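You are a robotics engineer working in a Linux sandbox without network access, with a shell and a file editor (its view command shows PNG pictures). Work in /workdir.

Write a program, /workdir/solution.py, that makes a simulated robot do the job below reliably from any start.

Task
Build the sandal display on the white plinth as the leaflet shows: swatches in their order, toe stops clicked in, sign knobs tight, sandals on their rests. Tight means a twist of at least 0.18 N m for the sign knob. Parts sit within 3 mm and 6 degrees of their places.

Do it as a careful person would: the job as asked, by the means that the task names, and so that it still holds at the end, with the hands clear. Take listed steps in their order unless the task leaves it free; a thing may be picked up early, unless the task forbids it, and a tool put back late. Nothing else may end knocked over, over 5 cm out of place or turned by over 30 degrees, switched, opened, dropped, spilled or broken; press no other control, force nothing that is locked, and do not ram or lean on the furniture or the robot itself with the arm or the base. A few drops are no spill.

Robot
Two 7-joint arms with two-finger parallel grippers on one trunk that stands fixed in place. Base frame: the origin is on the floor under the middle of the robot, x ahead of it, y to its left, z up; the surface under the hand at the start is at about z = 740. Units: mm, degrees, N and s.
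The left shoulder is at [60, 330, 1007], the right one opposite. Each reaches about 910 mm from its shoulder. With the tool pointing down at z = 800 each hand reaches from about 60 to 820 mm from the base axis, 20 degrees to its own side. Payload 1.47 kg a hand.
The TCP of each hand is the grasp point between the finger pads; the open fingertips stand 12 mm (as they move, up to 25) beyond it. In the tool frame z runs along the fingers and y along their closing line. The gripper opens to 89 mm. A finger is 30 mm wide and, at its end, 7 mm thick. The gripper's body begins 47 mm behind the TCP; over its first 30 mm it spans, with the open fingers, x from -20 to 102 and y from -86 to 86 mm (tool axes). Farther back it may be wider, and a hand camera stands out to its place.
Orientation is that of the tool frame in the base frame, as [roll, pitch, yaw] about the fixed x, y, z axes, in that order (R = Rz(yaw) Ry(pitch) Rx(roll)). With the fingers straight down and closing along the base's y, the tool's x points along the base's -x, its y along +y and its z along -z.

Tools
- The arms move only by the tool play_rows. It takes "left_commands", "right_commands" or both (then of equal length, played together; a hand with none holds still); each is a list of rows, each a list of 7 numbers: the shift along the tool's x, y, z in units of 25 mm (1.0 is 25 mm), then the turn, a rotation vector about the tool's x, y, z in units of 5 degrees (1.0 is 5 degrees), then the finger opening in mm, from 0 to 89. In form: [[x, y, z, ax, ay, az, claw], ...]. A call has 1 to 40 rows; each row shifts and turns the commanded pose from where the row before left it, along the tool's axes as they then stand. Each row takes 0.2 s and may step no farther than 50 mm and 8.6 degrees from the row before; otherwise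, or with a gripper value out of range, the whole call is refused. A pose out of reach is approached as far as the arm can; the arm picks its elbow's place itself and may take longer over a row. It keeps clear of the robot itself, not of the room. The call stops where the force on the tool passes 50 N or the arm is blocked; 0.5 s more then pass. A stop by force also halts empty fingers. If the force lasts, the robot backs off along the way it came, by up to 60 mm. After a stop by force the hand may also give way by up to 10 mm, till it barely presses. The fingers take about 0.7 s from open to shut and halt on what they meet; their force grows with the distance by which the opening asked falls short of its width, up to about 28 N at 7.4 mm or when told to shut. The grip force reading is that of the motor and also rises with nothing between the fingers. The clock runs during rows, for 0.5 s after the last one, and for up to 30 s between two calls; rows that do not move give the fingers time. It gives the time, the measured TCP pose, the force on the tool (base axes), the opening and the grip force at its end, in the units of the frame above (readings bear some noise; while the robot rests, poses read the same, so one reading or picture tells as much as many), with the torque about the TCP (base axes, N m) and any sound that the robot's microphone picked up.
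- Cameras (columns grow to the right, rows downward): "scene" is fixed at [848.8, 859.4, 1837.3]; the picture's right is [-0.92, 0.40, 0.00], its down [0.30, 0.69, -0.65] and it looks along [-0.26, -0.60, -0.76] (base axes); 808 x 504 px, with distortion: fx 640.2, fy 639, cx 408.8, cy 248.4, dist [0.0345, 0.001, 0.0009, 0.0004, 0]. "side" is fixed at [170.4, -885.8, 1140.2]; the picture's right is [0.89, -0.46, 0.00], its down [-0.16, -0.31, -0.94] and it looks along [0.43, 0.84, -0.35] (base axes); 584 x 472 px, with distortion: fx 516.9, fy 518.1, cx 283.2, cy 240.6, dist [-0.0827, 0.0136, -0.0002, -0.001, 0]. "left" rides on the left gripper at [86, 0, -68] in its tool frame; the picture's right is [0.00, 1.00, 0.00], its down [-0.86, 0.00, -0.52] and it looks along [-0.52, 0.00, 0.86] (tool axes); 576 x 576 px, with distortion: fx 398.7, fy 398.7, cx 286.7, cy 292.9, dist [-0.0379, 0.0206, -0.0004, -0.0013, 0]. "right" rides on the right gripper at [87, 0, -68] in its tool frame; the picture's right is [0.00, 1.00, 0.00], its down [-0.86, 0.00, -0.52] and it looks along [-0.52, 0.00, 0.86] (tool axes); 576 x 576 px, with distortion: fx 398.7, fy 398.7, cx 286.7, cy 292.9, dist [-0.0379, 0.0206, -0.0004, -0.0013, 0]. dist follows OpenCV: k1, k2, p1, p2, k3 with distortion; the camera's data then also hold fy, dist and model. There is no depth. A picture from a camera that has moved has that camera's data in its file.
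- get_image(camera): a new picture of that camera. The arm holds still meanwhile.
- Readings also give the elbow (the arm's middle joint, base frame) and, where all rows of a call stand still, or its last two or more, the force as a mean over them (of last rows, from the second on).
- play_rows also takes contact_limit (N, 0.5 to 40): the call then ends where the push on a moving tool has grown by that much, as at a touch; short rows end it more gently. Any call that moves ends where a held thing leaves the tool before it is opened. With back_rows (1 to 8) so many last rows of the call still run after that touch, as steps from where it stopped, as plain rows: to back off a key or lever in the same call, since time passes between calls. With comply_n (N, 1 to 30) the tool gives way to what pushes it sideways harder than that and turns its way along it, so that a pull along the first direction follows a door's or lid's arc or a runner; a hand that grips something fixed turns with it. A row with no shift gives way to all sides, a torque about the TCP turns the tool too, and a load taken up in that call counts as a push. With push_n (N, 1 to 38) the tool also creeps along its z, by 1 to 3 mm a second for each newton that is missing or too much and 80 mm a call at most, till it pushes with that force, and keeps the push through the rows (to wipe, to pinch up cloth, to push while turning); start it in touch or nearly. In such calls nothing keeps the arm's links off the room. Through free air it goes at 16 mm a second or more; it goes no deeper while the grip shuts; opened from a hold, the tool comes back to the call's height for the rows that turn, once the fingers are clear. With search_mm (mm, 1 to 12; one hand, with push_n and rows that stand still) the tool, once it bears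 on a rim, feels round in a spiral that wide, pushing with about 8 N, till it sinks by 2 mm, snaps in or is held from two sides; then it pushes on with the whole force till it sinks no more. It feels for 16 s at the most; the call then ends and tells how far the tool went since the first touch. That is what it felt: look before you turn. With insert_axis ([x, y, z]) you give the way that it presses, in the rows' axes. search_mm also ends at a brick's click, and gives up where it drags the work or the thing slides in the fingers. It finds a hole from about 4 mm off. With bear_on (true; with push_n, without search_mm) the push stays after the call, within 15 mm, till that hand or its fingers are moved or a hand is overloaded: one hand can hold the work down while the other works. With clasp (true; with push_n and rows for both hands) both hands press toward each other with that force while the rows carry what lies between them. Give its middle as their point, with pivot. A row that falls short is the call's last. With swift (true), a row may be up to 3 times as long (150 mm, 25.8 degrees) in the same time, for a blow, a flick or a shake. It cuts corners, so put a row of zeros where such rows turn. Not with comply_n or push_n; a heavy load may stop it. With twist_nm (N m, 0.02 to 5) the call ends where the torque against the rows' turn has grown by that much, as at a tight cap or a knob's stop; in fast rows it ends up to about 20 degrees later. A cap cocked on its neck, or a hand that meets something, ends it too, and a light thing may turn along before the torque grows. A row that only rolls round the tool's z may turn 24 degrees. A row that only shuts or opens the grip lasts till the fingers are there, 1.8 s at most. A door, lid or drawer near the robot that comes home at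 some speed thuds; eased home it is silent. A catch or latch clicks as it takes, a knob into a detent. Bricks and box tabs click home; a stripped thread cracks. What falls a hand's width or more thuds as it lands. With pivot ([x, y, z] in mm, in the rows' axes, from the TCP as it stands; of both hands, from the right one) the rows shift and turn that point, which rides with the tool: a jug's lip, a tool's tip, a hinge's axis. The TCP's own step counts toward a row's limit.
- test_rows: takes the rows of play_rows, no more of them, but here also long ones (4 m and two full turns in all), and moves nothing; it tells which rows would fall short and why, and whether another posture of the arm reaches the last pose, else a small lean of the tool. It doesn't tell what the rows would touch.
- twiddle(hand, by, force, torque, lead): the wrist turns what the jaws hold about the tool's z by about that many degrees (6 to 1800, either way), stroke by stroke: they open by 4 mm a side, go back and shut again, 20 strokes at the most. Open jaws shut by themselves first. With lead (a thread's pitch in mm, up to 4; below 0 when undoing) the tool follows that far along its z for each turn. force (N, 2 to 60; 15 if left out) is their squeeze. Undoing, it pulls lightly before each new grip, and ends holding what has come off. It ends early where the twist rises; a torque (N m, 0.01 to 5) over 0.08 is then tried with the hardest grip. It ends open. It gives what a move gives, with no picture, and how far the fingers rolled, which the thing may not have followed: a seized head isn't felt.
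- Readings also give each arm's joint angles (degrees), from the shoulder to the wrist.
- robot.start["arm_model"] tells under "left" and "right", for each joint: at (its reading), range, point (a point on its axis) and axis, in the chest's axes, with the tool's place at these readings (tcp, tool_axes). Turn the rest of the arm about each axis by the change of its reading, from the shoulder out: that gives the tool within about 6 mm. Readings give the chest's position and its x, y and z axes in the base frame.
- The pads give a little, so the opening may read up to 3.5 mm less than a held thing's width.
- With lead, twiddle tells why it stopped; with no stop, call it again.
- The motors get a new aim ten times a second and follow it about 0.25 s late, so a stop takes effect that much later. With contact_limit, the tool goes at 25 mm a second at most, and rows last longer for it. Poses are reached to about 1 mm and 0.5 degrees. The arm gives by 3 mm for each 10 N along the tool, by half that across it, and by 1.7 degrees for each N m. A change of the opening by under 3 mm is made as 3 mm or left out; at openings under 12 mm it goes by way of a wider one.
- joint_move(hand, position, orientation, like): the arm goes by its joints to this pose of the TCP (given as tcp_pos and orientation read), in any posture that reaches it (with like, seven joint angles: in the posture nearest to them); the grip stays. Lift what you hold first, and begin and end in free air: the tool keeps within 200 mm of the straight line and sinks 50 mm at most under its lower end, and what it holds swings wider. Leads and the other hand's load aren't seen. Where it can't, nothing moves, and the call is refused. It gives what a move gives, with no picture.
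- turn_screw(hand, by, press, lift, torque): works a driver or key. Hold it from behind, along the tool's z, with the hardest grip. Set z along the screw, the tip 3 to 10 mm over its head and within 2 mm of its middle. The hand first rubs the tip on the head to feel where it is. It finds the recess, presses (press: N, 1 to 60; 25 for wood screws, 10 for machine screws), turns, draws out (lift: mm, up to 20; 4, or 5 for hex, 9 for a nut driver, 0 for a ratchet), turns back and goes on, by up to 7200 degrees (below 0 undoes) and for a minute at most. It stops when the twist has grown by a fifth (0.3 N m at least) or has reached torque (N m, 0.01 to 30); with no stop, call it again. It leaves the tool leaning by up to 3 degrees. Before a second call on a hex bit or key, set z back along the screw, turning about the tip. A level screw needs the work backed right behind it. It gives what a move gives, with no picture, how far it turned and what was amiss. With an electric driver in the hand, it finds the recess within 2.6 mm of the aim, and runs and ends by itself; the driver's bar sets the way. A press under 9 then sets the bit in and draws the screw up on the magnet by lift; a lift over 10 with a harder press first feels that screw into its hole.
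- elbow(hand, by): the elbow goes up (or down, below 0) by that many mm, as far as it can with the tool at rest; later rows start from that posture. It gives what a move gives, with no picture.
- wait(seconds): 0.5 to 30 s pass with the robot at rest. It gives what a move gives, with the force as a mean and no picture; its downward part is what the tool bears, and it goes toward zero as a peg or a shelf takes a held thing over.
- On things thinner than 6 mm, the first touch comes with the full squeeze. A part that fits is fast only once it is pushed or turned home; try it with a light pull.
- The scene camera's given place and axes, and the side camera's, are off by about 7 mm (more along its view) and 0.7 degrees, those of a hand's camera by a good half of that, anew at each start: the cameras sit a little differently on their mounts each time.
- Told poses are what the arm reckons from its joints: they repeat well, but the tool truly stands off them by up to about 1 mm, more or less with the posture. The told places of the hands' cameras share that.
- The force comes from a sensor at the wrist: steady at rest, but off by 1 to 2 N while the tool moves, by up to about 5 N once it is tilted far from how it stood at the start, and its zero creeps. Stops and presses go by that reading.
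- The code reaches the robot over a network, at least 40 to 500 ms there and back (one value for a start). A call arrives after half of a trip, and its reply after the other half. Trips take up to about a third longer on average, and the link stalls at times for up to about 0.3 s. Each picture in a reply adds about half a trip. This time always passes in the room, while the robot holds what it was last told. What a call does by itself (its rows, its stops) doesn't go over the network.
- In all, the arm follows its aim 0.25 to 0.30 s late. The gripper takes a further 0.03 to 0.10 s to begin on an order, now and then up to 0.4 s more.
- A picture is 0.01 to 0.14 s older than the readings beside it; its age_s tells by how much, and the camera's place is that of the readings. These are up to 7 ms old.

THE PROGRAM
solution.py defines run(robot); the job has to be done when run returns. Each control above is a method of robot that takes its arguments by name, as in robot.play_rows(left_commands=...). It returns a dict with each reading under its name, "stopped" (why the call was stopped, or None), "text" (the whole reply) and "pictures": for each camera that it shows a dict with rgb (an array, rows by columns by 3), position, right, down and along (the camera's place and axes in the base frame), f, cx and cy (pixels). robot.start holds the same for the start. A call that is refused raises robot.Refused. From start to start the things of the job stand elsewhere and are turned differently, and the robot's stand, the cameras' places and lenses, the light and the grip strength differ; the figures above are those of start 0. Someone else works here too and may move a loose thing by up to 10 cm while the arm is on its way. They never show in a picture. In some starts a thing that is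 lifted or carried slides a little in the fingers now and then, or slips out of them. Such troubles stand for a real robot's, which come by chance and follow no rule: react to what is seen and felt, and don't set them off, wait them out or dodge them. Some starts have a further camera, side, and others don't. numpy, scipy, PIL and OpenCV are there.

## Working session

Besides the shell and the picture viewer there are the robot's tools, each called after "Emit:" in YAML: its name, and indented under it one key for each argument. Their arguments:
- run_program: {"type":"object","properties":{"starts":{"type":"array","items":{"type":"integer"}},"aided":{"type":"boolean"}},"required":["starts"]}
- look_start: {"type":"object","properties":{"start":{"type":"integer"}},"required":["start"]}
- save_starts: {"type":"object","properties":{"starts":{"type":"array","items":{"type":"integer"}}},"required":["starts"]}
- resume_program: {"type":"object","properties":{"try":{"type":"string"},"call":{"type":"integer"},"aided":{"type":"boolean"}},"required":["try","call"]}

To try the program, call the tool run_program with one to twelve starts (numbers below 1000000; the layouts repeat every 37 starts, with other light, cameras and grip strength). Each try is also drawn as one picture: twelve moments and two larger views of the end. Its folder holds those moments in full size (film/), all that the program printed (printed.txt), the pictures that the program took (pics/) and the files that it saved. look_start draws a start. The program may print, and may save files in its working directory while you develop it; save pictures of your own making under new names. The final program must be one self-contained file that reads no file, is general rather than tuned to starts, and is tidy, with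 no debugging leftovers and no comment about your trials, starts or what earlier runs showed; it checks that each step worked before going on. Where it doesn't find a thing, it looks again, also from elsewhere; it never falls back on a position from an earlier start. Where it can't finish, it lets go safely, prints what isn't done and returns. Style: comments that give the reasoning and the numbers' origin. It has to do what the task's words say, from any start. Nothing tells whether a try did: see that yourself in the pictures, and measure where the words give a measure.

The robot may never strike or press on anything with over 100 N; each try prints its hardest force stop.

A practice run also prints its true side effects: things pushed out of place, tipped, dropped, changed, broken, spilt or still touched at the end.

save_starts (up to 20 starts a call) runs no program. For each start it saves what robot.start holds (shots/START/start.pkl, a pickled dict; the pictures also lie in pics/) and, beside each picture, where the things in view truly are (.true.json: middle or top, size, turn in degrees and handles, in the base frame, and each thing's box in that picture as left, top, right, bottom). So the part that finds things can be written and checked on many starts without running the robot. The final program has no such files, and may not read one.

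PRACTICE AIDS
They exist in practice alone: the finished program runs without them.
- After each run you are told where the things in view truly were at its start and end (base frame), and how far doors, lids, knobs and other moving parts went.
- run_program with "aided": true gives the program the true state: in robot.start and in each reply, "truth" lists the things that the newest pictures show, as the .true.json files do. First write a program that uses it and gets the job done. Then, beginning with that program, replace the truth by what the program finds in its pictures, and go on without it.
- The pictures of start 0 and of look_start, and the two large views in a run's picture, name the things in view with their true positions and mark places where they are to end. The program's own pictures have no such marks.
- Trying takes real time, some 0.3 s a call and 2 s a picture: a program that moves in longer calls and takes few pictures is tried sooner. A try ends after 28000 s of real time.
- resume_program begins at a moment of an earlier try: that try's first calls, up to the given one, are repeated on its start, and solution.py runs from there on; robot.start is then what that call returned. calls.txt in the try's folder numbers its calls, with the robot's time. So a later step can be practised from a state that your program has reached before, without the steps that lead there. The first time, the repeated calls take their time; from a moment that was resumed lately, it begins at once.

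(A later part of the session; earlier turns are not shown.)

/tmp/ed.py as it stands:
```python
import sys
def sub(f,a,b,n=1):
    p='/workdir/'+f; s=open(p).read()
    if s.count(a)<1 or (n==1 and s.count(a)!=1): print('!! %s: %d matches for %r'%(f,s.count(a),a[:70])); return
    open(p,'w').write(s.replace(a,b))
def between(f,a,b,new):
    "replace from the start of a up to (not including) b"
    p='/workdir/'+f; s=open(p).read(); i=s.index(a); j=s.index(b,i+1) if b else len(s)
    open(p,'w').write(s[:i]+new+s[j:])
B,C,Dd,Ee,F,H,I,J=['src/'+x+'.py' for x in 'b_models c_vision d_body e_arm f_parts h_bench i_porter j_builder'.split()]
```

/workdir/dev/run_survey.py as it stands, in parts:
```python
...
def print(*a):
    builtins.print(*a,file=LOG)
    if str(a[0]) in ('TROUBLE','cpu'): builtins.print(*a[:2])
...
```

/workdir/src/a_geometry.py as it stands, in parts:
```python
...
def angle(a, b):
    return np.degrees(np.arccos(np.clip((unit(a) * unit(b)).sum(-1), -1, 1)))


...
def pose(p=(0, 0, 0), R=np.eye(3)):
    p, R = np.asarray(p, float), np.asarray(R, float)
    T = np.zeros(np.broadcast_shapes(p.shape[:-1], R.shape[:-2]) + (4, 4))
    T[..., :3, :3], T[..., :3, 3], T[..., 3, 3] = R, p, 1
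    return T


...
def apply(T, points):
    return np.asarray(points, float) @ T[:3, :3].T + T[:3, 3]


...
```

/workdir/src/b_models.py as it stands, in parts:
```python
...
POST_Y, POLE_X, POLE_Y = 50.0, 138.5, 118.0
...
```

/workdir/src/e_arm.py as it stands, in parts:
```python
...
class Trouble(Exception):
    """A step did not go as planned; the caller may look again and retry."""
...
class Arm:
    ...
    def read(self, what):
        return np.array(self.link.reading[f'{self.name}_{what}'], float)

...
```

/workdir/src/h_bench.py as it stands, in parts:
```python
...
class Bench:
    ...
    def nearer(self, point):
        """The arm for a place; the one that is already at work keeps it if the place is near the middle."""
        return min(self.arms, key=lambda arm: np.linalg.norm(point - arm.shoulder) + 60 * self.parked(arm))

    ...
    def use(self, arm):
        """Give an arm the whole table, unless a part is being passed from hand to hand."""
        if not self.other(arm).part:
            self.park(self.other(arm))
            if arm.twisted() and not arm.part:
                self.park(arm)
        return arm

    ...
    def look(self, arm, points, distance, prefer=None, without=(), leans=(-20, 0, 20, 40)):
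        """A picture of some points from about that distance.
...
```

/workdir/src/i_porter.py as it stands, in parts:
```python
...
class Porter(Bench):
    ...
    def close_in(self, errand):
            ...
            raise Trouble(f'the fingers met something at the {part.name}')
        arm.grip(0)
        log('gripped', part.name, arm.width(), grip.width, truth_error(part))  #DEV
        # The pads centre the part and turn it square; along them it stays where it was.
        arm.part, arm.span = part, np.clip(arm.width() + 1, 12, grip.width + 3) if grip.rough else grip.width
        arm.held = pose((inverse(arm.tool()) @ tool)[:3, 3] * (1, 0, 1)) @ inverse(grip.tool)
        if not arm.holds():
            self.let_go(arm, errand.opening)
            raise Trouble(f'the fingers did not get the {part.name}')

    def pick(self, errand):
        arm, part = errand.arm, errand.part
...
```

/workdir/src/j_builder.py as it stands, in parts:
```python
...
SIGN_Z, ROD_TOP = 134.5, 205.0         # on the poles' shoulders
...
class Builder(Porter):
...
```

```bash
cd /workdir; cat src/h_bench.py; cat mk.sh; nproc
```

```text
# ----------------------------------------------------------------------------------------------
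# The bench: what is known to stand where, and how to look at it.
# ----------------------------------------------------------------------------------------------

TABLE_HEIGHT = 740.0                   # as the task states it
WHOLE_TABLE = ((-210, 345), (-600, 500))


class Bench:
    def __init__(self, robot):
        self.link = Link(robot)
        self.arms = self.left, self.right = [Arm(self.link, name, self.surroundings) for name in ('left', 'right')]
        self.plinth, self.fixtures = plinth_shape(), fixture_boxes()
        self.kit = None
        self.parts = []
        self.dice = np.random.default_rng(0)
        # Till they are seen, the leaflet may be anywhere behind the board, and the parts anywhere on it.
        self.leaflet = box((0, 250), (-280, 390), (-20, 330), pose((220, 0, -20), spin(Y * 30)))
        self.unseen = np.vstack([box((-220, 300), (-500, 500), (-40, 50)),
                                 box((-60, 100), (380, 440), (0, 195)), box((-60, 100), (-440, -380), (0, 195))])

    def other(self, arm):
        return self.right if arm is self.left else self.left

    def nearer(self, point):
        """The arm for a place; the one that is already at work keeps it if the place is near the middle."""
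        return min(self.arms, key=lambda arm: np.linalg.norm(point - arm.shoulder) + 60 * self.parked(arm))

    def things(self, without=()):
        """Boxes of all that stands on the table."""
        boxes = [moved(self.fixtures, self.kit)]
        boxes += [part.boxes() for part in self.parts if part.pose is not None and part not in without]
        return np.vstack(boxes)

    def surroundings(self, without=()):
        if self.kit is None:
            return box((200, 1500), (-1500, 1500), (0, TABLE_HEIGHT + 215))
        # Other people's things begin 80 mm beyond the board's right edge: small cubes, then taller ones.
        zones = np.vstack([self.leaflet, self.unseen, box((105, 290), (-700, -517), (-40, 3)),
                           box((-300, 600), (-1200, -700), (-40, 200))])
        boxes = [self.things(without), moved(zones, self.kit)]
        # A fallen part may stand in a seat again, or lean on something near the place of its fall.
        for part in self.parts:
            boxes += [moved(part.shape.boxes, T) for T in part.seats]
            if part.seats and part.pose is None:
                half, foot = 0.6 * part.shape.size.max(), (*part.lost_at[:2], self.kit[2, 3])
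                boxes.append(box((-half, half), (-half, half), (-40, half), pose(foot)))
        return np.vstack(boxes)

    def obstacles(self, arm, without=()):
        return np.vstack([self.surroundings(without), grown(self.other(arm).own_boxes(), 10)])

    def way_to(self, arm, T, opening=None, tries=0):
        start, obstacles, hand = arm.stance(), self.obstacles(arm), arm.hand()
        for goal in arm.stances(T):
            ends = start, goal, hand, hand if opening is None else hand_boxes(opening), obstacles
            way = arm.route(*ends) or arm.detour(*ends, tries)
            if way and arm.reaches(way):
                return way
        return None

    def go(self, arm, T, opening=None):
        way = self.way_to(arm, T, opening, 1000)
        if not way:
            self.unwind(arm)
            way = self.way_to(arm, T, opening, 2000)
        if not way:
            raise Trouble(f'the {arm.name} arm finds no free way')
        arm.follow(way, opening)

    def unwind(self, arm):
        """To an easy posture, high over the arm's own side, from which most ways are open."""
        here, way = arm.stance(), None
        for out, up in ((430, 60), (380, 130), (480, 0)):
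            place = arm.shoulder + out * unit((here.p - arm.shoulder) * (1, 1, 0)) + Z * up
            heading = arm.bearing(place) + np.clip(here.heading - arm.bearing(here.p), -90, 90)
            way = way or self.way_to(arm, pose(place, tool_axes(heading)), tries=600)
        if way:
            arm.follow(way)
        if not way or arm.twisted():
            arm.untwist(self.obstacles(arm))

    def berth_of(self, arm):
        """Out to its own side and high up, where the other arm has the whole plinth."""
        return arm.shoulder + (250, arm.side * 260, 90)

    def parked(self, arm):
        return np.linalg.norm(arm.tool()[:3, 3] - self.berth_of(arm)) < 30

    def park(self, arm):
        place = self.berth_of(arm)
        for _ in range(3):
            here = arm.stance()
            roll = np.clip(here.heading - arm.bearing(here.p), -120, 120)
            for turn in (roll, 0, -roll):
                way = not self.parked(arm) and self.way_to(arm, pose(place, tool_axes(arm.bearing(place) + turn)))
                if way:
                    arm.follow(way)
            if self.parked(arm):
                if arm.twisted():
                    arm.untwist(self.obstacles(arm))
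                return
            self.unwind(arm)
        raise Trouble(f'the {arm.name} arm finds no way aside')

    def use(self, arm):
        """Give an arm the whole table, unless a part is being passed from hand to hand."""
        if not self.other(arm).part:
            self.park(self.other(arm))
            if arm.twisted() and not arm.part:
                self.park(arm)
        return arm

    def discounted(self, views, without=()):
        """The views, made to pass over the edges of all that is known."""
        things = [(part.shape, part.pose) for part in self.parts if part.pose is not None and part not in without]
        known = [moved(boxes, self.kit) for boxes in (self.fixtures[1:], TABLE_TOP, self.leaflet)]
        return [view.discounted(things, *known) for view in views]

    def snap(self, arm):
        view = arm.view()
        view.others = self.other(arm).own_boxes()
        keep(view, arm, self)  #DEV
        return view

    def look(self, arm, points, distance, prefer=None, without=(), leans=(-20, 0, 20, 40)):
        """A picture of some points from about that distance.

        prefer(sight, tools) gives further costs, in seconds, for the lines of sight on offer."""
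        points = np.atleast_2d(points)
        middle = (points.min(0) + points.max(0)) / 2
        rolls, leans, scales = np.reshape(np.meshgrid(np.arange(-165, 166, 22), leans, (1, 1.25, 1.6, 2)), (3, -1))
        axes = tool_axes(arm.bearing(middle) + rolls, leans)
        sight = axes @ CAMERA[:3, 2]
        tools = pose(middle - sight * (distance * scales)[:, None] - axes @ CAMERA[:3, 3], axes)
        gaps, strain = arm.room(tools, hand_boxes(WIDE_OPEN), self.obstacles(arm))
        cost = 4 * strain + 12 * (scales - 1) + np.where(gaps < 13, np.inf, 0)
        cost += prefer(sight, tools) if prefer else 0
        here, things = arm.stance(), self.other(arm).own_boxes()
        if self.kit is not None:
            things = np.vstack([things, grown(self.things(without), -1)])
        for k in np.nonzero(np.isfinite(cost))[0]:
            eye = apply(tools[k], CAMERA[:3, 3])
            cost[k] += 25 * np.mean(ray_lengths(eye, points - eye, things) < 1)
            cost[k] += 0.6 * here.seconds_to(Stance.near(tools[k], arm.bearing(middle) + rolls[k]))
        for attempt in range(16):
            k = cost.argmin()
            way = np.isfinite(cost[k]) and self.way_to(arm, tools[k], WIDE_OPEN)
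            if way:
                arm.follow(way, WIDE_OPEN)
                return self.snap(arm)
            cost += 6 * (np.linalg.norm(spin_of(axes[k].T @ axes), axis=1) < 30)
            cost[k] = np.inf
            if attempt == 7:
                self.unwind(arm)
        raise Trouble(f'the {arm.name} arm finds no place to look from')

    def find_kit(self):
        """Find the plinth, learn from it how the hands' cameras truly sit, and survey the board."""
        height = TABLE_HEIGHT - TABLE_Z
        first = [View(self.link.robot.start['pictures'][arm.name], arm.told(), arm.width(), arm.seat)
                 for arm in self.arms]
        kit = find_plinth(self.plinth, first, height)
        for arm, x in ((self.left, 500), (self.right, 500), (self.left, 650), (self.right, 400)):
            if kit is None:
                first.append(self.look(self.use(arm), (x, 60 * arm.side, height), 480, leans=(10, 25, 40)))
                kit = find_plinth(self.plinth, first[::-1], height)
        if kit is None:
            raise Trouble('the plinth was not found')
        self.kit, views, touches = kit, [], []
        for arm in self.arms:
            self.use(arm)
            rolls = np.array([-140, -70, 0, 70, 140])
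            if arm.stance().heading > arm.bearing(kit[:3, 3]):
                rolls = rolls[::-1]
            own = [self.look_at_plinth(arm, (0, 0, 0), 330, *turn) for turn in zip(rolls, (10, 45, -5, 40, 15))]
            arm.seat.white = white_of(own, self.kit)
            self.kit, found = calibrate(self.plinth, self.kit, own, self.fixtures, False)
            if np.median(found) < 0.4:
                raise Trouble(f'the {arm.name} camera does not show the plinth well enough')
            touches.append(self.touch_plinth(arm))
            # Pictures from as close as at work tell a camera's shift from its turn.
            own += [self.look_at_plinth(arm, (x, 110 * arm.side, 0), 190, roll, 10)
                    for x, roll in ((110, 60), (-100, -60))]
            views += self.survey(arm) + own
        self.kit[2, 3] = np.mean(touches)
        for arm, touch in zip(self.arms, touches):
            arm.seat.offset[2] = self.kit[2, 3] - touch
        for view in views:
            view.update()
        # The survey sees the plinth from far aside, which tells its turn from that of the cameras.
        for _ in range(2):
            self.kit = calibrate(self.plinth, self.kit, views, self.fixtures, True)[0]
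        log('kit', self.kit[:3, 3], round(yaw_of(self.kit), 2), touches, [arm.seat.offset for arm in self.arms])  #DEV
        return views

    def look_at_plinth(self, arm, spot, distance, roll, lean):
        point = apply(self.kit, spot)
        wanted = tool_axes(arm.bearing(point) + roll, lean)
        return self.look(arm, point, distance, leans=(-5, 10, 25, 45), prefer=lambda sight, tools: (
            np.linalg.norm(spin_of(wanted.T @ tools[:, :3, :3]), axis=1)))

    def touch_plinth(self, arm):
        """The height of the plinth's top as this arm reckons it, by a light touch of the fingertips."""
        spot, opening = apply(self.kit, (-70, 0, 0)), 40.0
        here = arm.stance()
        heading = arm.bearing(spot) + np.clip(here.heading - arm.bearing(here.p), -120, 120)
        self.go(arm, pose(spot + Z * 110, tool_axes(heading)), opening)
        arm.straight_to(pose(spot + Z * (fingertip(opening) + 10), tool_axes(heading)))
        if not arm.shift(Z * -22, mm=1.5, contact_limit=3)['stopped']:
            raise Trouble('the plinth is not where it was seen')
        height = arm.told()[2, 3] - fingertip(arm.width())
        arm.shift(Z * 100)
        return height

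    def survey(self, arm):
        """Four pictures of the arm's half of the board, each slanted another way."""
        views = []
        for x, y, slant in ((-130, 370, (0.15, -0.1)), (-40, 330, (-0.3, 0.35)),
                            (70, 340, (0.35, 0.3)), (170, 330, (0, -0.1))):
            wanted = unit((slant[0], slant[1] * arm.side, -1))
            views.append(self.look(arm, apply(self.kit, (x, y * arm.side, BOARD_Z)), 400, leans=(0, 15, 30, 45),
                                   prefer=lambda sight, tools: 0.4 * angle(sight, wanted)))
        return views

    def read_leaflet(self):
        """Find where the leaflet stands, and read the swatches' order, far to near, from its plan."""
        shape, views = leaflet_shape(), []

        def facing(sight, tools):
            return 0.5 * angle(sight, (0.8, 0, -0.6))

        for arm, y in ((self.right, 0), (self.left, 60), (self.right, -80)):
            views.append(self.look(self.use(arm), apply(self.kit, (300, y, 70)), 400, facing, leans=(-40, -25, -10)))
            # Its long lines tell distance and turn wherever it stands sideways; that is scanned next.
            starts = [self.kit @ pose((x, 0, TABLE_Z + 3), spin(Z * yaw))
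                      for x in range(205, 311, 15) for yaw in range(-12, 13, 4)]
            T = best_fit(shape, starts, views, (), ON_SURFACE, (12, 7, 3))[0]
            starts = [T @ pose(Y * aside) for aside in range(-240, 241, 6)]
            T = best_fit(shape, starts, views, (), ON_SURFACE, (5, 3))[0]
            T, share, _ = fit(shape, T, views, (), (9, 9, 2, 1, 2, 5), (6, 4, 3, 2, 2))
            log('leaflet', (inverse(self.kit) @ T)[:3, 3], yaw_of(T), share)  #DEV
            if share > 0.5:
                self.leaflet = grown(moved(shape.boxes, inverse(self.kit) @ T), 5)
                view = self.look(arm, apply(T, on_leaflet(0.77, 0.15)), 200, facing, leans=(-40, -25, -10, 5))
                order = swatch_order(view, fit(shape, T, [view], (), (2, 2, 1, 0.3, 0.3, 0.3), (6, 4, 3, 2, 2))[0])
                if order:
                    return order
        raise Trouble('the leaflet could not be read')

    def spot(self, parts, views):
        """Give those of the parts a pose that the views show at a place not taken by another."""
        offers, things = [], self.things()
        for shape in {part.shape for part in parts}:
            alike = [part for part in parts if part.shape is shape]
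            count = 8 if alike[0].colour == 'black' else 2 + len(alike)
            seen = sightings(alike[0], views, self.kit, things, WHOLE_TABLE, count)
            offers += [(share, T, shape) for share, T in seen]
        for share, T, shape in sorted(offers, key=lambda offer: -offer[0]):
            waiting = [part for part in parts if part.shape is shape and part.pose is None]
            if waiting and share > 0.3 and self.vacant(shape, T):
                waiting[0].pose, waiting[0].sure = T, False
                log('spot', waiting[0].name, share, self.where(waiting[0]))  #DEV

    def where(self, part):  #DEV
        return apply(inverse(self.kit), part.middle()).round(1), round(part.tilt(), 1), round(yaw_of(part.pose), 1), truth_error(part)  #DEV

    def vacant(self, shape, T):
        others = [part.boxes() for part in self.parts if part.pose is not None]
        return not others or clearance(grown(moved(shape.boxes, T), -5)[None], np.vstack(others))[0] > 0

    def searches(self, part):
        """Ever wider searches, as pictures and the area to scan: round the place of loss, then the whole table."""
        if part.lost_at is not None:
            x, y, _ = apply(inverse(self.kit), part.lost_at)
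            point, views = apply(self.kit, (x, y, BOARD_Z)), []
            for distance in (380, 300):
                for _ in range(3):
                    views.append(self.look(self.use(self.nearer(point)), point, distance, from_new_side(views, 40),
                                           leans=(-15, 0, 15, 30, 45)))
                yield views, ((x - 240, x + 240), (y - 240, y + 240))
        for arm in sorted(self.arms, key=self.parked):
            for y in (330, 90):
                views = []
                for x in (-110, 190, -50, 130, 40):
                    views.append(self.look(self.use(arm), apply(self.kit, (x, y * arm.side, BOARD_Z)), 400,
                                           from_new_side(views, 35), leans=(-15, 0, 15, 30, 45)))
                yield views, (WHOLE_TABLE[0], (y * arm.side - 260, y * arm.side + 260))

    def confirm(self, part, view, doubt=STANDING, more=0.0):
        """Whether a picture shows the part about where it is thought to be; if so, refine its pose.

        One picture tells little along its line of sight, so the part's height is mostly kept."""
        T, share, length = fit(part.shape, part.pose, [view], self.things([part]), doubt, (12, 8, 5, 3, 2, 2))
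        log('confirm', part.name, share, length, (T - part.pose)[:3, 3], spin_of(T[:3, :3] @ part.pose[:3, :3].T))  #DEV
        show(part, T, view, self, 'confirm %.2f' % share)  #DEV
        if share < part.proof + more or length < 60:
            return False
        part.pose = T
        return True

    def close_look(self, part, views):
        arm = self.use(self.nearer(part.middle()))
        views.append(self.look(arm, *framing(part.shape, part.pose), from_new_side(views, 45), [part]))

    def examine(self, part):
        """Close pictures from several sides tell the part's pose, and that it is this part.

        The dark parts are told apart here: a place that shows another one is handed over to it."""
        views, x, y = [], *apply(inverse(self.kit), part.middle())[:2]
        reach = 45 + part.shape.size.max() / 2
        area = ((x - reach, x + reach), (y - reach, y + reach))
        dark = [other for other in self.parts if other.colour == part.colour == 'black']
        rivals = {other.shape: other for other in dark if not other.sure}
        self.close_look(part, views)
        for _ in range(4):
            self.close_look(part, views)
            near = [other for other in dark
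                    if other.pose is not None and np.linalg.norm(other.middle() - part.middle()) < 20]
            things = self.things(near + [part])
            if not part.colour and part.tilt() > 10:           # or the edge of a rack might pass for it
                views = self.discounted(views, [part])
            T, share, length = fit(part.shape, part.pose, views, things, (8, 8, 3, 6, 6, 8))
            offers = [(share * min(1.0, length / 200) + 0.02, T, part)]
            if part.colour and (share < 0.5 or not part.sure):
                for kind in {**rivals, part.shape: part}.values():
                    offers += [(share, T, kind) for share, T in sightings(kind, views, self.kit, things, area, 2)
                               if np.linalg.norm(apply(T, kind.shape.middle) - part.middle()) < 30]
            share, T, kind = max(offers, key=lambda offer: offer[0])
            log('examine', part.name, [(k.name, round(s, 2), round(angle(P[:3, 2], Z))) for s, P, k in offers])  #DEV
            for view in views[-2:]: show(kind, T, view, self, 'examine %.2f' % share)  #DEV
            if share < kind.proof:
                if len(views) < 3:
                    continue
                return False
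            if kind is not part:
                self.hand_over(kind.shape, T)
                return False
            if part.sure or not part.doubles:
                break
            poses = [T] + [T @ double for double in part.doubles]
            # Parts come upright unless they have toppled, so that pose needs less proof.
            scores = [part.evidence(P, views, things) + 25 * (P[2, 2] > 0.8) for P in poses]
            part.pose = T = fit(part.shape, poses[np.argmax(scores)], views, things, reaches=(4, 3, 2, 2))[0]
            log('doubles', np.round(scores))  #DEV
            if np.diff(np.sort(scores))[-1] > 22:
                break
        # Pictures tell heights least well: a part that seems to reach just into the floor stands on it.
        x, y, z = apply(inverse(self.kit) @ T, part.shape.vertices).T
        under = (floor_height(x, y) - z).max()
        part.pose, part.sure, part.seats = levelled(shifted(T, Z * under * (0 < under < 2.5)), part), True, []
        log('located', part.name, self.where(part))  #DEV
        return True

    def hand_over(self, shape, T):
        """One of the parts of this shape that has not been seen from close by is at T."""
        unsure = [part for part in self.parts if part.shape is shape and not part.sure]
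        if unsure:
            part = min(unsure, key=lambda p: 0 if p.pose is None else np.linalg.norm((p.pose - T)[:3, 3]))
            part.pose = T

    def locate(self, part):
        """Make sure where a part is: by a close look where it is thought to be, or else by a search."""
        if part.pose is not None:
            if self.examine(part):
                return
            part.lose(part.middle(), [part.pose] * bool(part.tilt() < 10 and not part.stands))
        self.check_plinth()                    # a search has to know which edges are accounted for
        for views, area in self.searches(part):
            things, count = self.things(), 6 if part.colour == 'black' else 3
            offers = sightings(part, self.discounted(views), self.kit, things, area, count, fallen=True)
            offers += [fit(part.shape, seat, views, things, 2 * STANDING)[1::-1] for seat in part.seats]
            offers.sort(key=lambda offer: -offer[0])
            log('search', part.name, [(round(share, 2), apply(inverse(self.kit) @ T, part.shape.middle).round()) for share, T in offers[:4]])  #DEV
            tried = []
            for share, T in offers:
                point = apply(T, part.shape.middle)
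                new = all(np.linalg.norm(point - other) > part.shape.size.max() / 2 for other in tried)
                if new and len(tried) < 3 and share > 0.27 and self.vacant(part.shape, T):
                    tried.append(point)
                    part.pose = T
                    if self.examine(part):
                        return
                    part.pose = None
        raise Lost(f'the {part.name} was not found')

    def check_plinth(self):
        """The board is loose. If it has been pushed, all that stands on it has gone along."""
        views, arm = [], self.use(min(self.arms, key=self.parked))
        for _ in range(2):
            views.append(self.look(arm, self.kit[:3, 3], 380, from_new_side(views, 40), leans=(0, 15, 30, 45)))
        things = self.things()[FLOORS:]
        starts = [self.kit] + [T for T in [find_plinth(self.plinth, views, self.kit[2, 3])] if T is not None]
        T, share, _ = best_fit(self.plinth, starts, views, things, ON_SURFACE, (16, 10, 5, 3, 2, 2))
        motion = T @ inverse(self.kit)
        log('plinth', round(share, 2), (T - self.kit)[:3, 3], round(yaw_of(motion), 2))  #DEV
        if share > max(0.3, 0.08 + fit(self.plinth, self.kit, views, things, (0.1,) * 6, (2,))[1]) and (
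                np.linalg.norm((T - self.kit)[:3, 3]) > 1.5 or abs(yaw_of(motion)) > 0.5):
            for part in self.parts:
                if part.pose is not None and floor_height(*apply(inverse(self.kit), part.middle())[:2]) > TABLE_Z:
                    part.pose = motion @ part.pose
                part.seats = [motion @ seat for seat in part.seats]
            self.leaflet = moved(self.leaflet, inverse(T) @ self.kit)
            self.kit[:] = T                    # in place, so that every Place on the plinth goes along


def swatch_order(view, leaflet):
    """The colours of the five dots in the leaflet's plan, or None if they are not clear.

    Only the dots' differences from their mean count, so cast, exposure and blur drop out."""
    dots = apply(leaflet, on_leaflet(0.7225, np.linspace(0.1937, 0.0567, 5)))
    seen, known = (np.log(rgb + 6) - np.log(rgb + 6).mean(0) for rgb in (
        view.sample(view.picture(), view.project(dots)[None])[0], np.array(list(PRINTED.values()), float)))
    order = linear_sum_assignment(-seen @ known.T)[1]
    likeness = np.corrcoef(seen.ravel(), known[order].ravel())[0, 1]
    log('order', order, likeness)  #DEV
    return [list(PRINTED)[k] for k in order] if likeness > 0.85 and view.shows(dots).all() else None


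def framing(shape, T):
    """Points spread over a part, and the distance from which it fits well into a picture."""
    return apply(T, shape.middle + np.vstack([np.eye(3), -np.eye(3)]) * shape.size * 0.3), 150 + 0.65 * shape.size.max()


def from_new_side(views, degrees):
    """A preference for lines of sight that are steep, yet that far from all earlier ones."""
    def prefer(sight, tools):
        short = sum(np.maximum(degrees - angle(sight, view.camera[:3, 2]), 0) for view in views)
        return 0.4 * short + 0.08 * np.maximum(angle(sight, -Z) - (35 if views else 0), 0)
    return prefer


def levelled(T, part):
    """A round part that lies or leans, turned about its own axis so that its y is level."""
    if part.turns < 24 or angle(T[:3, 2], Z) < 4:
        return T
    return T @ pose(R=spin(Z * np.degrees(np.arctan2(T[2, 1], T[2, 0]))))
#!/bin/bash
# mk.sh            final build (no #DEV lines)
# mk.sh dev [last [run-folder step]]   development build
cd /workdir
if [ "$1" = dev ]; then
  cat src/[0a-y]_*.py dev/full.py > solution.py
  [ -n "$2" ] && [ "$2" != all ] && echo "LAST = $2" >> solution.py
  [ -n "$3" ] && python - "$3" "$4" <<'PY'
import pickle,sys,zlib,base64
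D=pickle.load(open('runs/%s/data.pkl'%sys.argv[1],'rb')); k=int(sys.argv[2]); s=D['states'][k]
open('solution.py','a').write('RESUME = %r\n'%base64.b64encode(zlib.compress(pickle.dumps((k,s,D['start'])))).decode())
print('resume at call',s['call'])
PY
else
  cat src/[0a-z]_*.py | grep -v '#DEV$' > solution.py
fi
python -m py_compile solution.py && wc -l solution.py
2
```

```bash
cd /workdir; python - <<'E'
exec(open('/tmp/ed.py').read())
sub(I,"""            raise Trouble(f'the fingers did not get the {part.name}')
""","""            raise Trouble(f'the fingers did not get the {part.name}')
        return unloaded
""")
E
grep -n "missed" src/*.py dev/full.py; cat dev/full.py; cat dev/mock.py
```

```text
src/e_arm.py:335:        """Take out what a move has missed; each landing scatters by some tenths of a millimetre."""
src/f_parts.py:67:        self.missed = 0                        # how often the last look before a grip has not shown it
src/i_porter.py:294:            part.missed += 1
src/i_porter.py:295:            if part.missed < 2 or fit(part.shape, planned, [view], self.things([part]), STANDING)[1] < part.proof / 2:
src/i_porter.py:320:        taken_from, part.pose, part.missed = arm.tool() @ arm.held, None, 0
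src/i_porter.py:506:        """A rest's toe gives way to 2 N, so only a picture tells that a pin has missed its hole."""


# ---- development harness ----
import pickle, io, time, base64, traceback, zlib
np.set_printoptions(suppress=True, precision=1, linewidth=250, legacy='1.25')
DEV = dict(calls=0, t=0, views=[], shows=[], truth={}, states={}, builder=None, moves=[])
LOGF = open('log.txt', 'w')
def log(*a):
    print('%4d %4.0f' % (DEV['calls'], DEV['t']), *[round(float(x), 2) if isinstance(x, (float, np.floating)) else x for x in a], file=LOGF, flush=True)
class Counting:
    def __init__(self, robot): self.r, self.start, self.Refused = robot, robot.start, robot.Refused
    def __getattr__(self, name):
        def call(**k):
            DEV['calls'] += 1
            reply = getattr(self.r, name)(**k)
            DEV['t'] = reply.get('t', DEV['t'])
            if name == 'test_rows' and 'fall short' in reply['text']: log('    test_rows:', reply['text'][:150].replace('\n', ' ').replace('hand would fall short',''))
            return reply
        return call
def trace(name, arguments, reply):
    extra = [x for x in reply['text'].split('\n') if x and not x.startswith(('t:', 'left_', 'right_', 'chest', 'stops so far', 'stopped', 'hardest')) and 'joints allow' not in x]
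    stopped = reply.get('stopped')
    if stopped and 'changed by as much' in stopped: stopped = None
    if name != 'get_image' and (stopped or extra): log('    >', name, (stopped or '')[:200], [x[:160] for x in extra])
    if name in ('play_rows', 'elbow', 'joint_move'): DEV['moves'].append((DEV['calls'], name, arguments, {k: v for k, v in reply.items() if k.endswith(('angles', 'elbow', 'tcp_pos', 'orientation', 'stopped'))}))
    if reply.get('truth') is not None and name == 'get_image': DEV['truth'] = reply['truth']
def keep(view, arm, bench):
    DEV['views'].append(dict(call=DEV['calls'], hand=arm.name, told=view.told, told_tool=view.told_tool, opening=view.opening, focal=view.focal, centre=view.centre, dist=view.dist, others=view.others, truth=DEV['truth']))
def show(part, T, view, bench, text):
    m = Match(part.shape, T, view, (), 2); size = 260
    uv = view.project(apply(T, part.shape.vertices)); uv = np.clip(uv, -50, 626); c = (uv.min(0) + uv.max(0)) / 2; r = min(np.ptp(uv, axis=0).max() / 2 + 35, 320); s = size / (2 * r)
    M = np.array([[s, 0, size / 2 - s * c[0]], [0, s, size / 2 - s * c[1]]])
    im = cv2.warpAffine(((view.rgb / 255.) ** 0.7 * 255).astype(np.uint8), M, (size, size), flags=cv2.INTER_CUBIC)
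    for p, st, o in zip(m.pixels, m.strength, m.offset):
        q = M[:, :2] @ p + M[:, 2]; good = st * np.exp(-.5 * (o / 1.2) ** 2) > 0.35
        cv2.circle(im, (int(q[0] * 8), int(q[1] * 8)), 7, (0, 255, 0) if good else (255, 0, 255), -1, cv2.LINE_AA, 3)
    for k, t in enumerate(('%d %s' % (DEV['calls'], part.name), text)): cv2.putText(im, t, (3, 13 + 14 * k), 0, 0.45, (255, 255, 0), 1)
    DEV['shows'].append((DEV['calls'], part.name, text, cv2.imencode('.jpg', im[..., ::-1])[1].tobytes()))
def truth_error(part, T=None):
    T = part.pose if T is None else T
    if T is None or not DEV['truth']: return ''
    key = part.name.split()[-1]; c = corners(part.shape.boxes).reshape(-1, 3); p = apply(T, (c.min(0) + c.max(0)) / 2)
    near = [t for t in DEV['truth'] if key in t['name']]
    if not near: return ''
    t = min(near, key=lambda t: np.linalg.norm(p - t['centre']))
    return '{err %s tilt %.0f/%.0f yaw %.0f/%.0f}' % (p - t['centre'], angle(T[:3, 2], Z), t['tilt'], yaw_of(T), t['yaw'])
def state_of(b):
    return dict(kit=b.kit, leaflet=b.leaflet, unseen=b.unseen, order=b.order, seats=[dict(a.seat.__dict__) for a in b.arms], openings=[a.opening for a in b.arms],
                parts={p.name: {k: v for k, v in p.__dict__.items() if k in ('pose', 'sure', 'lost_at', 'play', 'seats')} for p in b.parts}, call=DEV['calls'])
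RESUME = None
LAST = None
def run(robot):
    t0 = time.process_time(); first = 0; state = None
    if RESUME:
        first, state, start = pickle.loads(zlib.decompress(base64.b64decode(RESUME))); DEV['calls'] = state['call']
        for k, v in start.items(): robot.start.setdefault(k, v)
    DEV['start'] = {k: v for k, v in robot.start.items() if k not in ('pictures', 'truth', 'text')}
    b = DEV['builder'] = Builder(Counting(robot)); steps = b.steps(); result = 'DONE'
    if state:
        b.kit, b.leaflet, b.unseen, b.order = state['kit'], state['leaflet'], state['unseen'], state['order']
        for a, s, o in zip(b.arms, state['seats'], state['openings']): a.seat.__dict__.update(s); a.opening = o
        for p in b.parts: p.__dict__.update(state['parts'][p.name])
    try:
        for k, (words, work) in list(enumerate(steps))[first:LAST]:
            DEV['states'][k] = pickle.loads(pickle.dumps(state_of(b))); log('=====', k, words)
            work()
        DEV['states'][k + 1] = state_of(b)
        if LAST is None: b.clear_hands()
    except Exception as e:
        result = 'FAILED at %d %s: %r' % (k, words, e); log(traceback.format_exc())
    DEV['final'] = state_of(b); DEV.pop('builder')
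    pickle.dump(DEV, open('data.pkl', 'wb'))
    print(result, 'cpu %.0f t %.0f calls %d' % (time.process_time() - t0, DEV['t'], DEV['calls']))
# practice drops: DROPS maps a part's name to the number of carried rows after which the fingers open
DROPS = {}
_play = Arm.play
def dropping_play(arm, rows, **options):
    name = arm.part.name if arm.part else None
    if name in DROPS and not options and np.abs(np.array(rows)[:, :6]).sum() > 0:
        if DROPS[name] < len(rows):
            k = DROPS.pop(name); wide = min(arm.span + 22, 89)
            rows = rows[:k] + [[*r[:6], wide] for r in rows[k:k + 2]] + [[0] * 6 + [wide]] * 2 + [[0] * 7] * 3
            reply = _play(arm, rows); log('DROPPED', name, apply(inverse(DEV['builder'].kit), apply(arm.tool() @ arm.held, arm.part.shape.middle)))
            return dict(reply, stopped='the held thing left the tool')
        DROPS[name] -= len(rows)
    return _play(arm, rows, **options)
Arm.play = dropping_play
# practice errors: CORRUPT maps a part's name to how the belief about its hold is falsified after the pick
CORRUPT = {}
_pick = Porter.pick
def corrupt_pick(self, errand):
    _pick(self, errand); arm = errand.arm
    if errand.part.name in CORRUPT:
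        sunk, swivel, cant = CORRUPT.pop(errand.part.name); tool = arm.tool(); a = tool[:3, 1]
        arm.held = inverse(tool) @ shifted(turned(tool @ arm.held, spin(a * swivel + np.cross(a, Z) * cant), apply(tool, Z * 12)), Z * sunk); log('CORRUPTED')
Porter.pick = corrupt_pick
"kinematic mock: runs the planner over the saved layouts without the simulator"
exec(open('/workdir/dev/lib.py').read())
import time,traceback
VERB=os.environ.get('V')
def log(*a):
    if VERB or (a[0] in ('TROUBLE','stroke','  click poses') and 'NOMAIN' not in globals()): print('   ',*a)
class Refused(Exception): pass
class Fake:
    Refused=Refused
    def __init__(s,n):
        s.start=pickle.load(open(f'/workdir/shots/{n}/start.pkl','rb')); s.r=dict(s.start); s.t=0; s.calls=0
    def setup(s,b): s.arms={a.name:a for a in b.arms}; s.T={a.name:a.told() for a in b.arms}; s.b=b
    def walk(s,h,rows):
        T=s.T[h]; out=[]
        for r in rows:
            T=T@pose(np.array(r[:3])*25,spin(np.array(r[3:6])*5)); out.append(T)
        return np.array(out)
    def test_rows(s,**k):
        (key,rows),=k.items(); h=key.split('_')[0]; s.calls+=1
        if len(rows)>40: raise Refused('long')
        P=Posture(s.arms[h].shoulder,s.walk(h,rows))
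        return dict(text='ok' if np.isfinite(P.strain()).all() else 'fall short')
    def play_rows(s,**k):
        s.calls+=1; n=0; s.r['text']=''; s.r['stopped']=None
        if len([h for h in s.T if h+'_commands' in k])==2:
            assert len(k['left_commands'])==len(k['right_commands']); s.r['text']='heard: snap'
        for h in s.T:
            rows=k.get(h+'_commands')
            if rows is None: continue
            R=np.array(rows); f=3 if k.get('swift') else 1
            assert 1<=len(rows)<=40 and np.linalg.norm(R[:,:3],axis=1).max()<=2*f and np.linalg.norm(R[:,3:6],axis=1).max()<=1.72*f,(R,)
            T=s.T[h]=s.walk(h,rows)[-1]; a=s.arms[h]; P=Posture(a.shoulder,T[None]); n=len(rows)
            j=list(s.r[h+'_joint angles']); j[6]=P.roll[0]*a.roll_sign
            s.r.update({h+'_tcp_pos':T[:3,3].tolist(),h+'_orientation':Rotation.from_matrix(T[:3,:3]).as_euler('xyz',degrees=True).tolist(),h+'_joint angles':j,h+'_elbow':P.elbow[0].tolist(),h+'_gripper_width':rows[-1][6] or (a.span if a.part else 27 if s.knob else 0)})
        s.t+=0.2*n+0.8; s.r['t']=s.t; return dict(s.r)
    def elbow(s,**k): return dict(s.r)
    knob=False
Arm.holds=lambda s:True
Bench.snap=lambda s,a:type('V',(),dict(others=np.zeros((0,5,3)),tool=a.tool(),camera=a.tool()@CAMERA))()
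Bench.confirm=lambda s,*a,**k:True
Bench.check_plinth=lambda s:np.eye(4)
Porter.toe_height=lambda s,*a:0
Builder.ticket_lean=lambda s:0
Arm.play_clear=Arm.play
Porter.check_hold=lambda s,*a:True
def _loc(s,p): v=[]; s.close_look(p,v); s.close_look(p,v); p.sure=True
Bench.locate=_loc
def _t(s,p):
    a,T,st=s.stroke_for(p); p.pose=shifted(p.pose,Z*-6)
Builder.tighten=_t
def layout(n,f,b):
    T={}
    for x in glob.glob(f'/workdir/shots/{n}/pics/*.true.json'):
        for t in json.load(open(x))['things']: T[(t['name'],tuple(t['centre']))]=t
    T=list(T.values()); sp=[t for t in T if t['name']=='sign pole' and t['centre'][1]>0][0]
    b.kit=pose((sp['centre'][0]-75,sp['centre'][1]-410,765)); b.unseen=b.unseen[:0]; b.order=list(PRINTED)
    b.leaflet=grown(moved(leaflet_shape().boxes,pose((240,48,-25))),5)
    b.ticket.pose=b.kit@pose((-143.3,407,-13),spin(Y*3))
    for side in SIDES:
        b.posts[side].pose=b.kit@pose((20,side*RACK_Y,-14)); b.poles[side].pose=b.kit@pose((75,side*RACK_Y,-14)); b.stops[side].pose=b.kit@pose((-35,side*RACK_Y,6))
        b.rests[side].pose=b.kit@pose((-9.5,side*325,-3.4),spin(Y*-3)); b.knobs[side].pose=b.kit@pose((-190,side*350,-25))
    for p in b.parts: p.sure=p.pose is not None
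    def put(p,t,yaw,tilt=np.eye(3)): p.pose=levelled(pose(t['centre'],tilt@spin(Z*yaw))@pose(-p.shape.middle),p)
    for t in T:
        k=apply(inverse(b.kit),t['centre']); out=X*np.sign(k[0]) if abs(k[0]-10)-179>abs(k[1])-439 else Y*np.sign(k[1])
        if 'swatch' in t['name']:
            p=b.swatches[t['name'].split()[0]]; put(p,t,0,spin(np.cross(Z,out)*t['tilt']))
            low=apply(p.pose,p.shape.vertices)[:,2].min(); p.pose[2,3]+=max(0,740-low)
        if 'holder' in t['name']:
            b.holder.pose=pose(t['centre'],spin(Z*(t['yaw']+90))@spin(Y*t['tilt']))@pose(-b.holder.shape.middle)
        if 'sandal' in t['name']: put(b.sandals[int(np.sign(k[1]))],t,t['yaw']+180)
        if t['name']=='display sign': b.sign.pose=pose(t['centre'],spin(Z*(t['yaw']+90))@spin(Y*t['tilt']))@pose(-b.sign.shape.middle)
    for k,p in enumerate(b.parts):
        if p.pose is None: print('   unseen',p.name); p.pose=b.kit@pose((120+3*k,-200-9*k,-16))
for n in map(int,sys.argv[1:] if 'NOMAIN' not in globals() else []):
    f=Fake(n); b=Builder(f); f.setup(b); layout(n,f,b); t0=time.time(); picks=[]
    pk=b.pick
    def pick(e): picks.append(e.part.name.split()[-2][:2]+e.part.name.split()[-1][:2]+e.arm.name[0].upper() if ' ' in e.part.name else e.part.name[:3]); pk(e)
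    b.pick=pick
    for words,work in b.steps()[1:]:
        try: work()
        except Trouble as e: print('   FAILED',words,e)
    print(n,b.kit[:2,3],'cpu %.0f t %.0f calls %d'%(time.time()-t0,f.t,f.calls),len(picks),' '.join(picks),flush=True)
```

```bash
cd /workdir; python - <<'E'
exec(open('/tmp/ed.py').read())
sub('dev/mock.py',"Builder.ticket_lean=lambda s:0\n","""Builder.ticket_lean=lambda s:0
def _sp(s,side):
    part=s.poles[side]; T=s.kit@pose((POLE_X,side*POLE_Y,0)); points=apply(T,[Z*ROD_TOP,Z*(SIGN_Z-40)]); arm=s.use(s.nearer(points[0])); out=[]
    for slant in (X,-side*Y):
        v=s.look(arm,points,230,lambda sight,tools:0.4*angle(sight,0.7*slant-Z),[part,s.sign],leans=(-35,-20,0,20,40,55)); out.append((v.camera[:3,2].round(2),round(np.linalg.norm(v.camera[:3,3]-points.mean(0)))))
    print('   sight',side,arm.name,out)
    return POLE_X,side*POLE_Y,0
Builder.sight_pole=_sp
""")
E
./mk.sh; python dev/unused.py; (timeout 500 python dev/mock.py 19 28 21 > /tmp/m1.txt 2>&1 &) ; timeout 500 python dev/mock.py 29 22 33; sleep 20; cat /tmp/m1.txt
```

```text
2990 solution.py
unused arg prefer tools
unused arg facing tools
unused arg side_on tools
unused arg edge_on tools
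   sight 1 left [(array([ 0.4 ,  0.07, -0.91]), 230), (array([ 0.08, -0.39, -0.91]), 230)]
    stroke left 10 56 -56
   sight -1 right [(array([ 0.4 ,  0.02, -0.91]), 230), (array([-0.05,  0.52, -0.85]), 230)]
    stroke right 0 160 -160
29 [545. -55.] cpu 19 t 642 calls 380 20 blswR reswR grswR blswR yeswR tihoR tic shpoL lopoR shreL shreR tostL tostR sipoL sipoR sig siknL siknR lesaL risaR
   sight 1 left [(array([ 0.52,  0.02, -0.86]), 230), (array([-0.03, -0.52, -0.85]), 230)]
    stroke left 0 160 -160
   sight -1 left [(array([ 0.52,  0.03, -0.86]), 230), (array([-0.01,  0.52, -0.86]), 230)]
    stroke right 0 160 -160
22 [445.  95.] cpu 23 t 613 calls 362 20 blswR reswR grswR blswR yeswR tihoL tic shpoL lopoL shreL shreL tostL tostL sipoL sipoL sig siknL siknL lesaL risaR
   sight 1 left [(array([ 0.4 ,  0.08, -0.91]), 230), (array([ 0.09, -0.39, -0.91]), 230)]
    stroke left 20 48 -48
   sight -1 right [(array([ 0.4 ,  0.01, -0.91]), 230), (array([ 0.15,  0.37, -0.91]), 230)]
    stroke right 20 72 -72
33 [595. -55.] cpu 39 t 723 calls 418 22 blswR reswR grswR grswL grswL blswR yeswR tihoR tic shpoL lopoR shreL shreR tostL tostR sipoL sipoR sig siknL siknR lesaL risaR
   sight 1 left [(array([ 0.4 ,  0.05, -0.91]), 230), (array([ 0.07, -0.4 , -0.91]), 230)]
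    stroke left 30 48 -48
   sight -1 right [(array([ 0.4 , -0.01, -0.91]), 230), (array([ 0.18,  0.36, -0.91]), 230)]
    stroke right 10 64 -64
19 [ 595. -105.] cpu 18 t 648 calls 382 20 blswR reswR grswR blswR yeswR tihoR tic shpoL lopoR shreR shreR tostL tostR sipoL sipoR sig siknL siknR lesaL risaR
   sight 1 left [(array([ 0.4 ,  0.07, -0.91]), 230), (array([ 0.08, -0.39, -0.91]), 230)]
    stroke left 10 56 -56
   sight -1 right [(array([ 0.4 ,  0.02, -0.91]), 230), (array([-0.05,  0.52, -0.85]), 230)]
    stroke right 0 160 -160
28 [545. -55.] cpu 17 t 672 calls 388 20 blswR reswR grswR blswR yeswR tihoR tic shpoL lopoR shreL shreR tostL tostR sipoL sipoR sig siknL siknR lesaL risaR
   sight 1 left [(array([ 0.52, -0.01, -0.86]), 230), (array([-0.07, -0.51, -0.86]), 230)]
    stroke left 0 160 -160
   sight -1 right [(array([ 0.4 , -0.06, -0.91]), 230), (array([ 0.06,  0.51, -0.85]), 230)]
    stroke right 0 160 -160
21 [495.  45.] cpu 48 t 669 calls 401 22 blswR reswR grswR blswR blswR blswR yeswR tihoR tic shpoL lopoL shreL shreL tostL tostR sipoL sipoR sig siknL siknR lesaL risaR
```

```bash
cd /workdir; ./mk.sh dev all
```

```text
3122 solution.py
```

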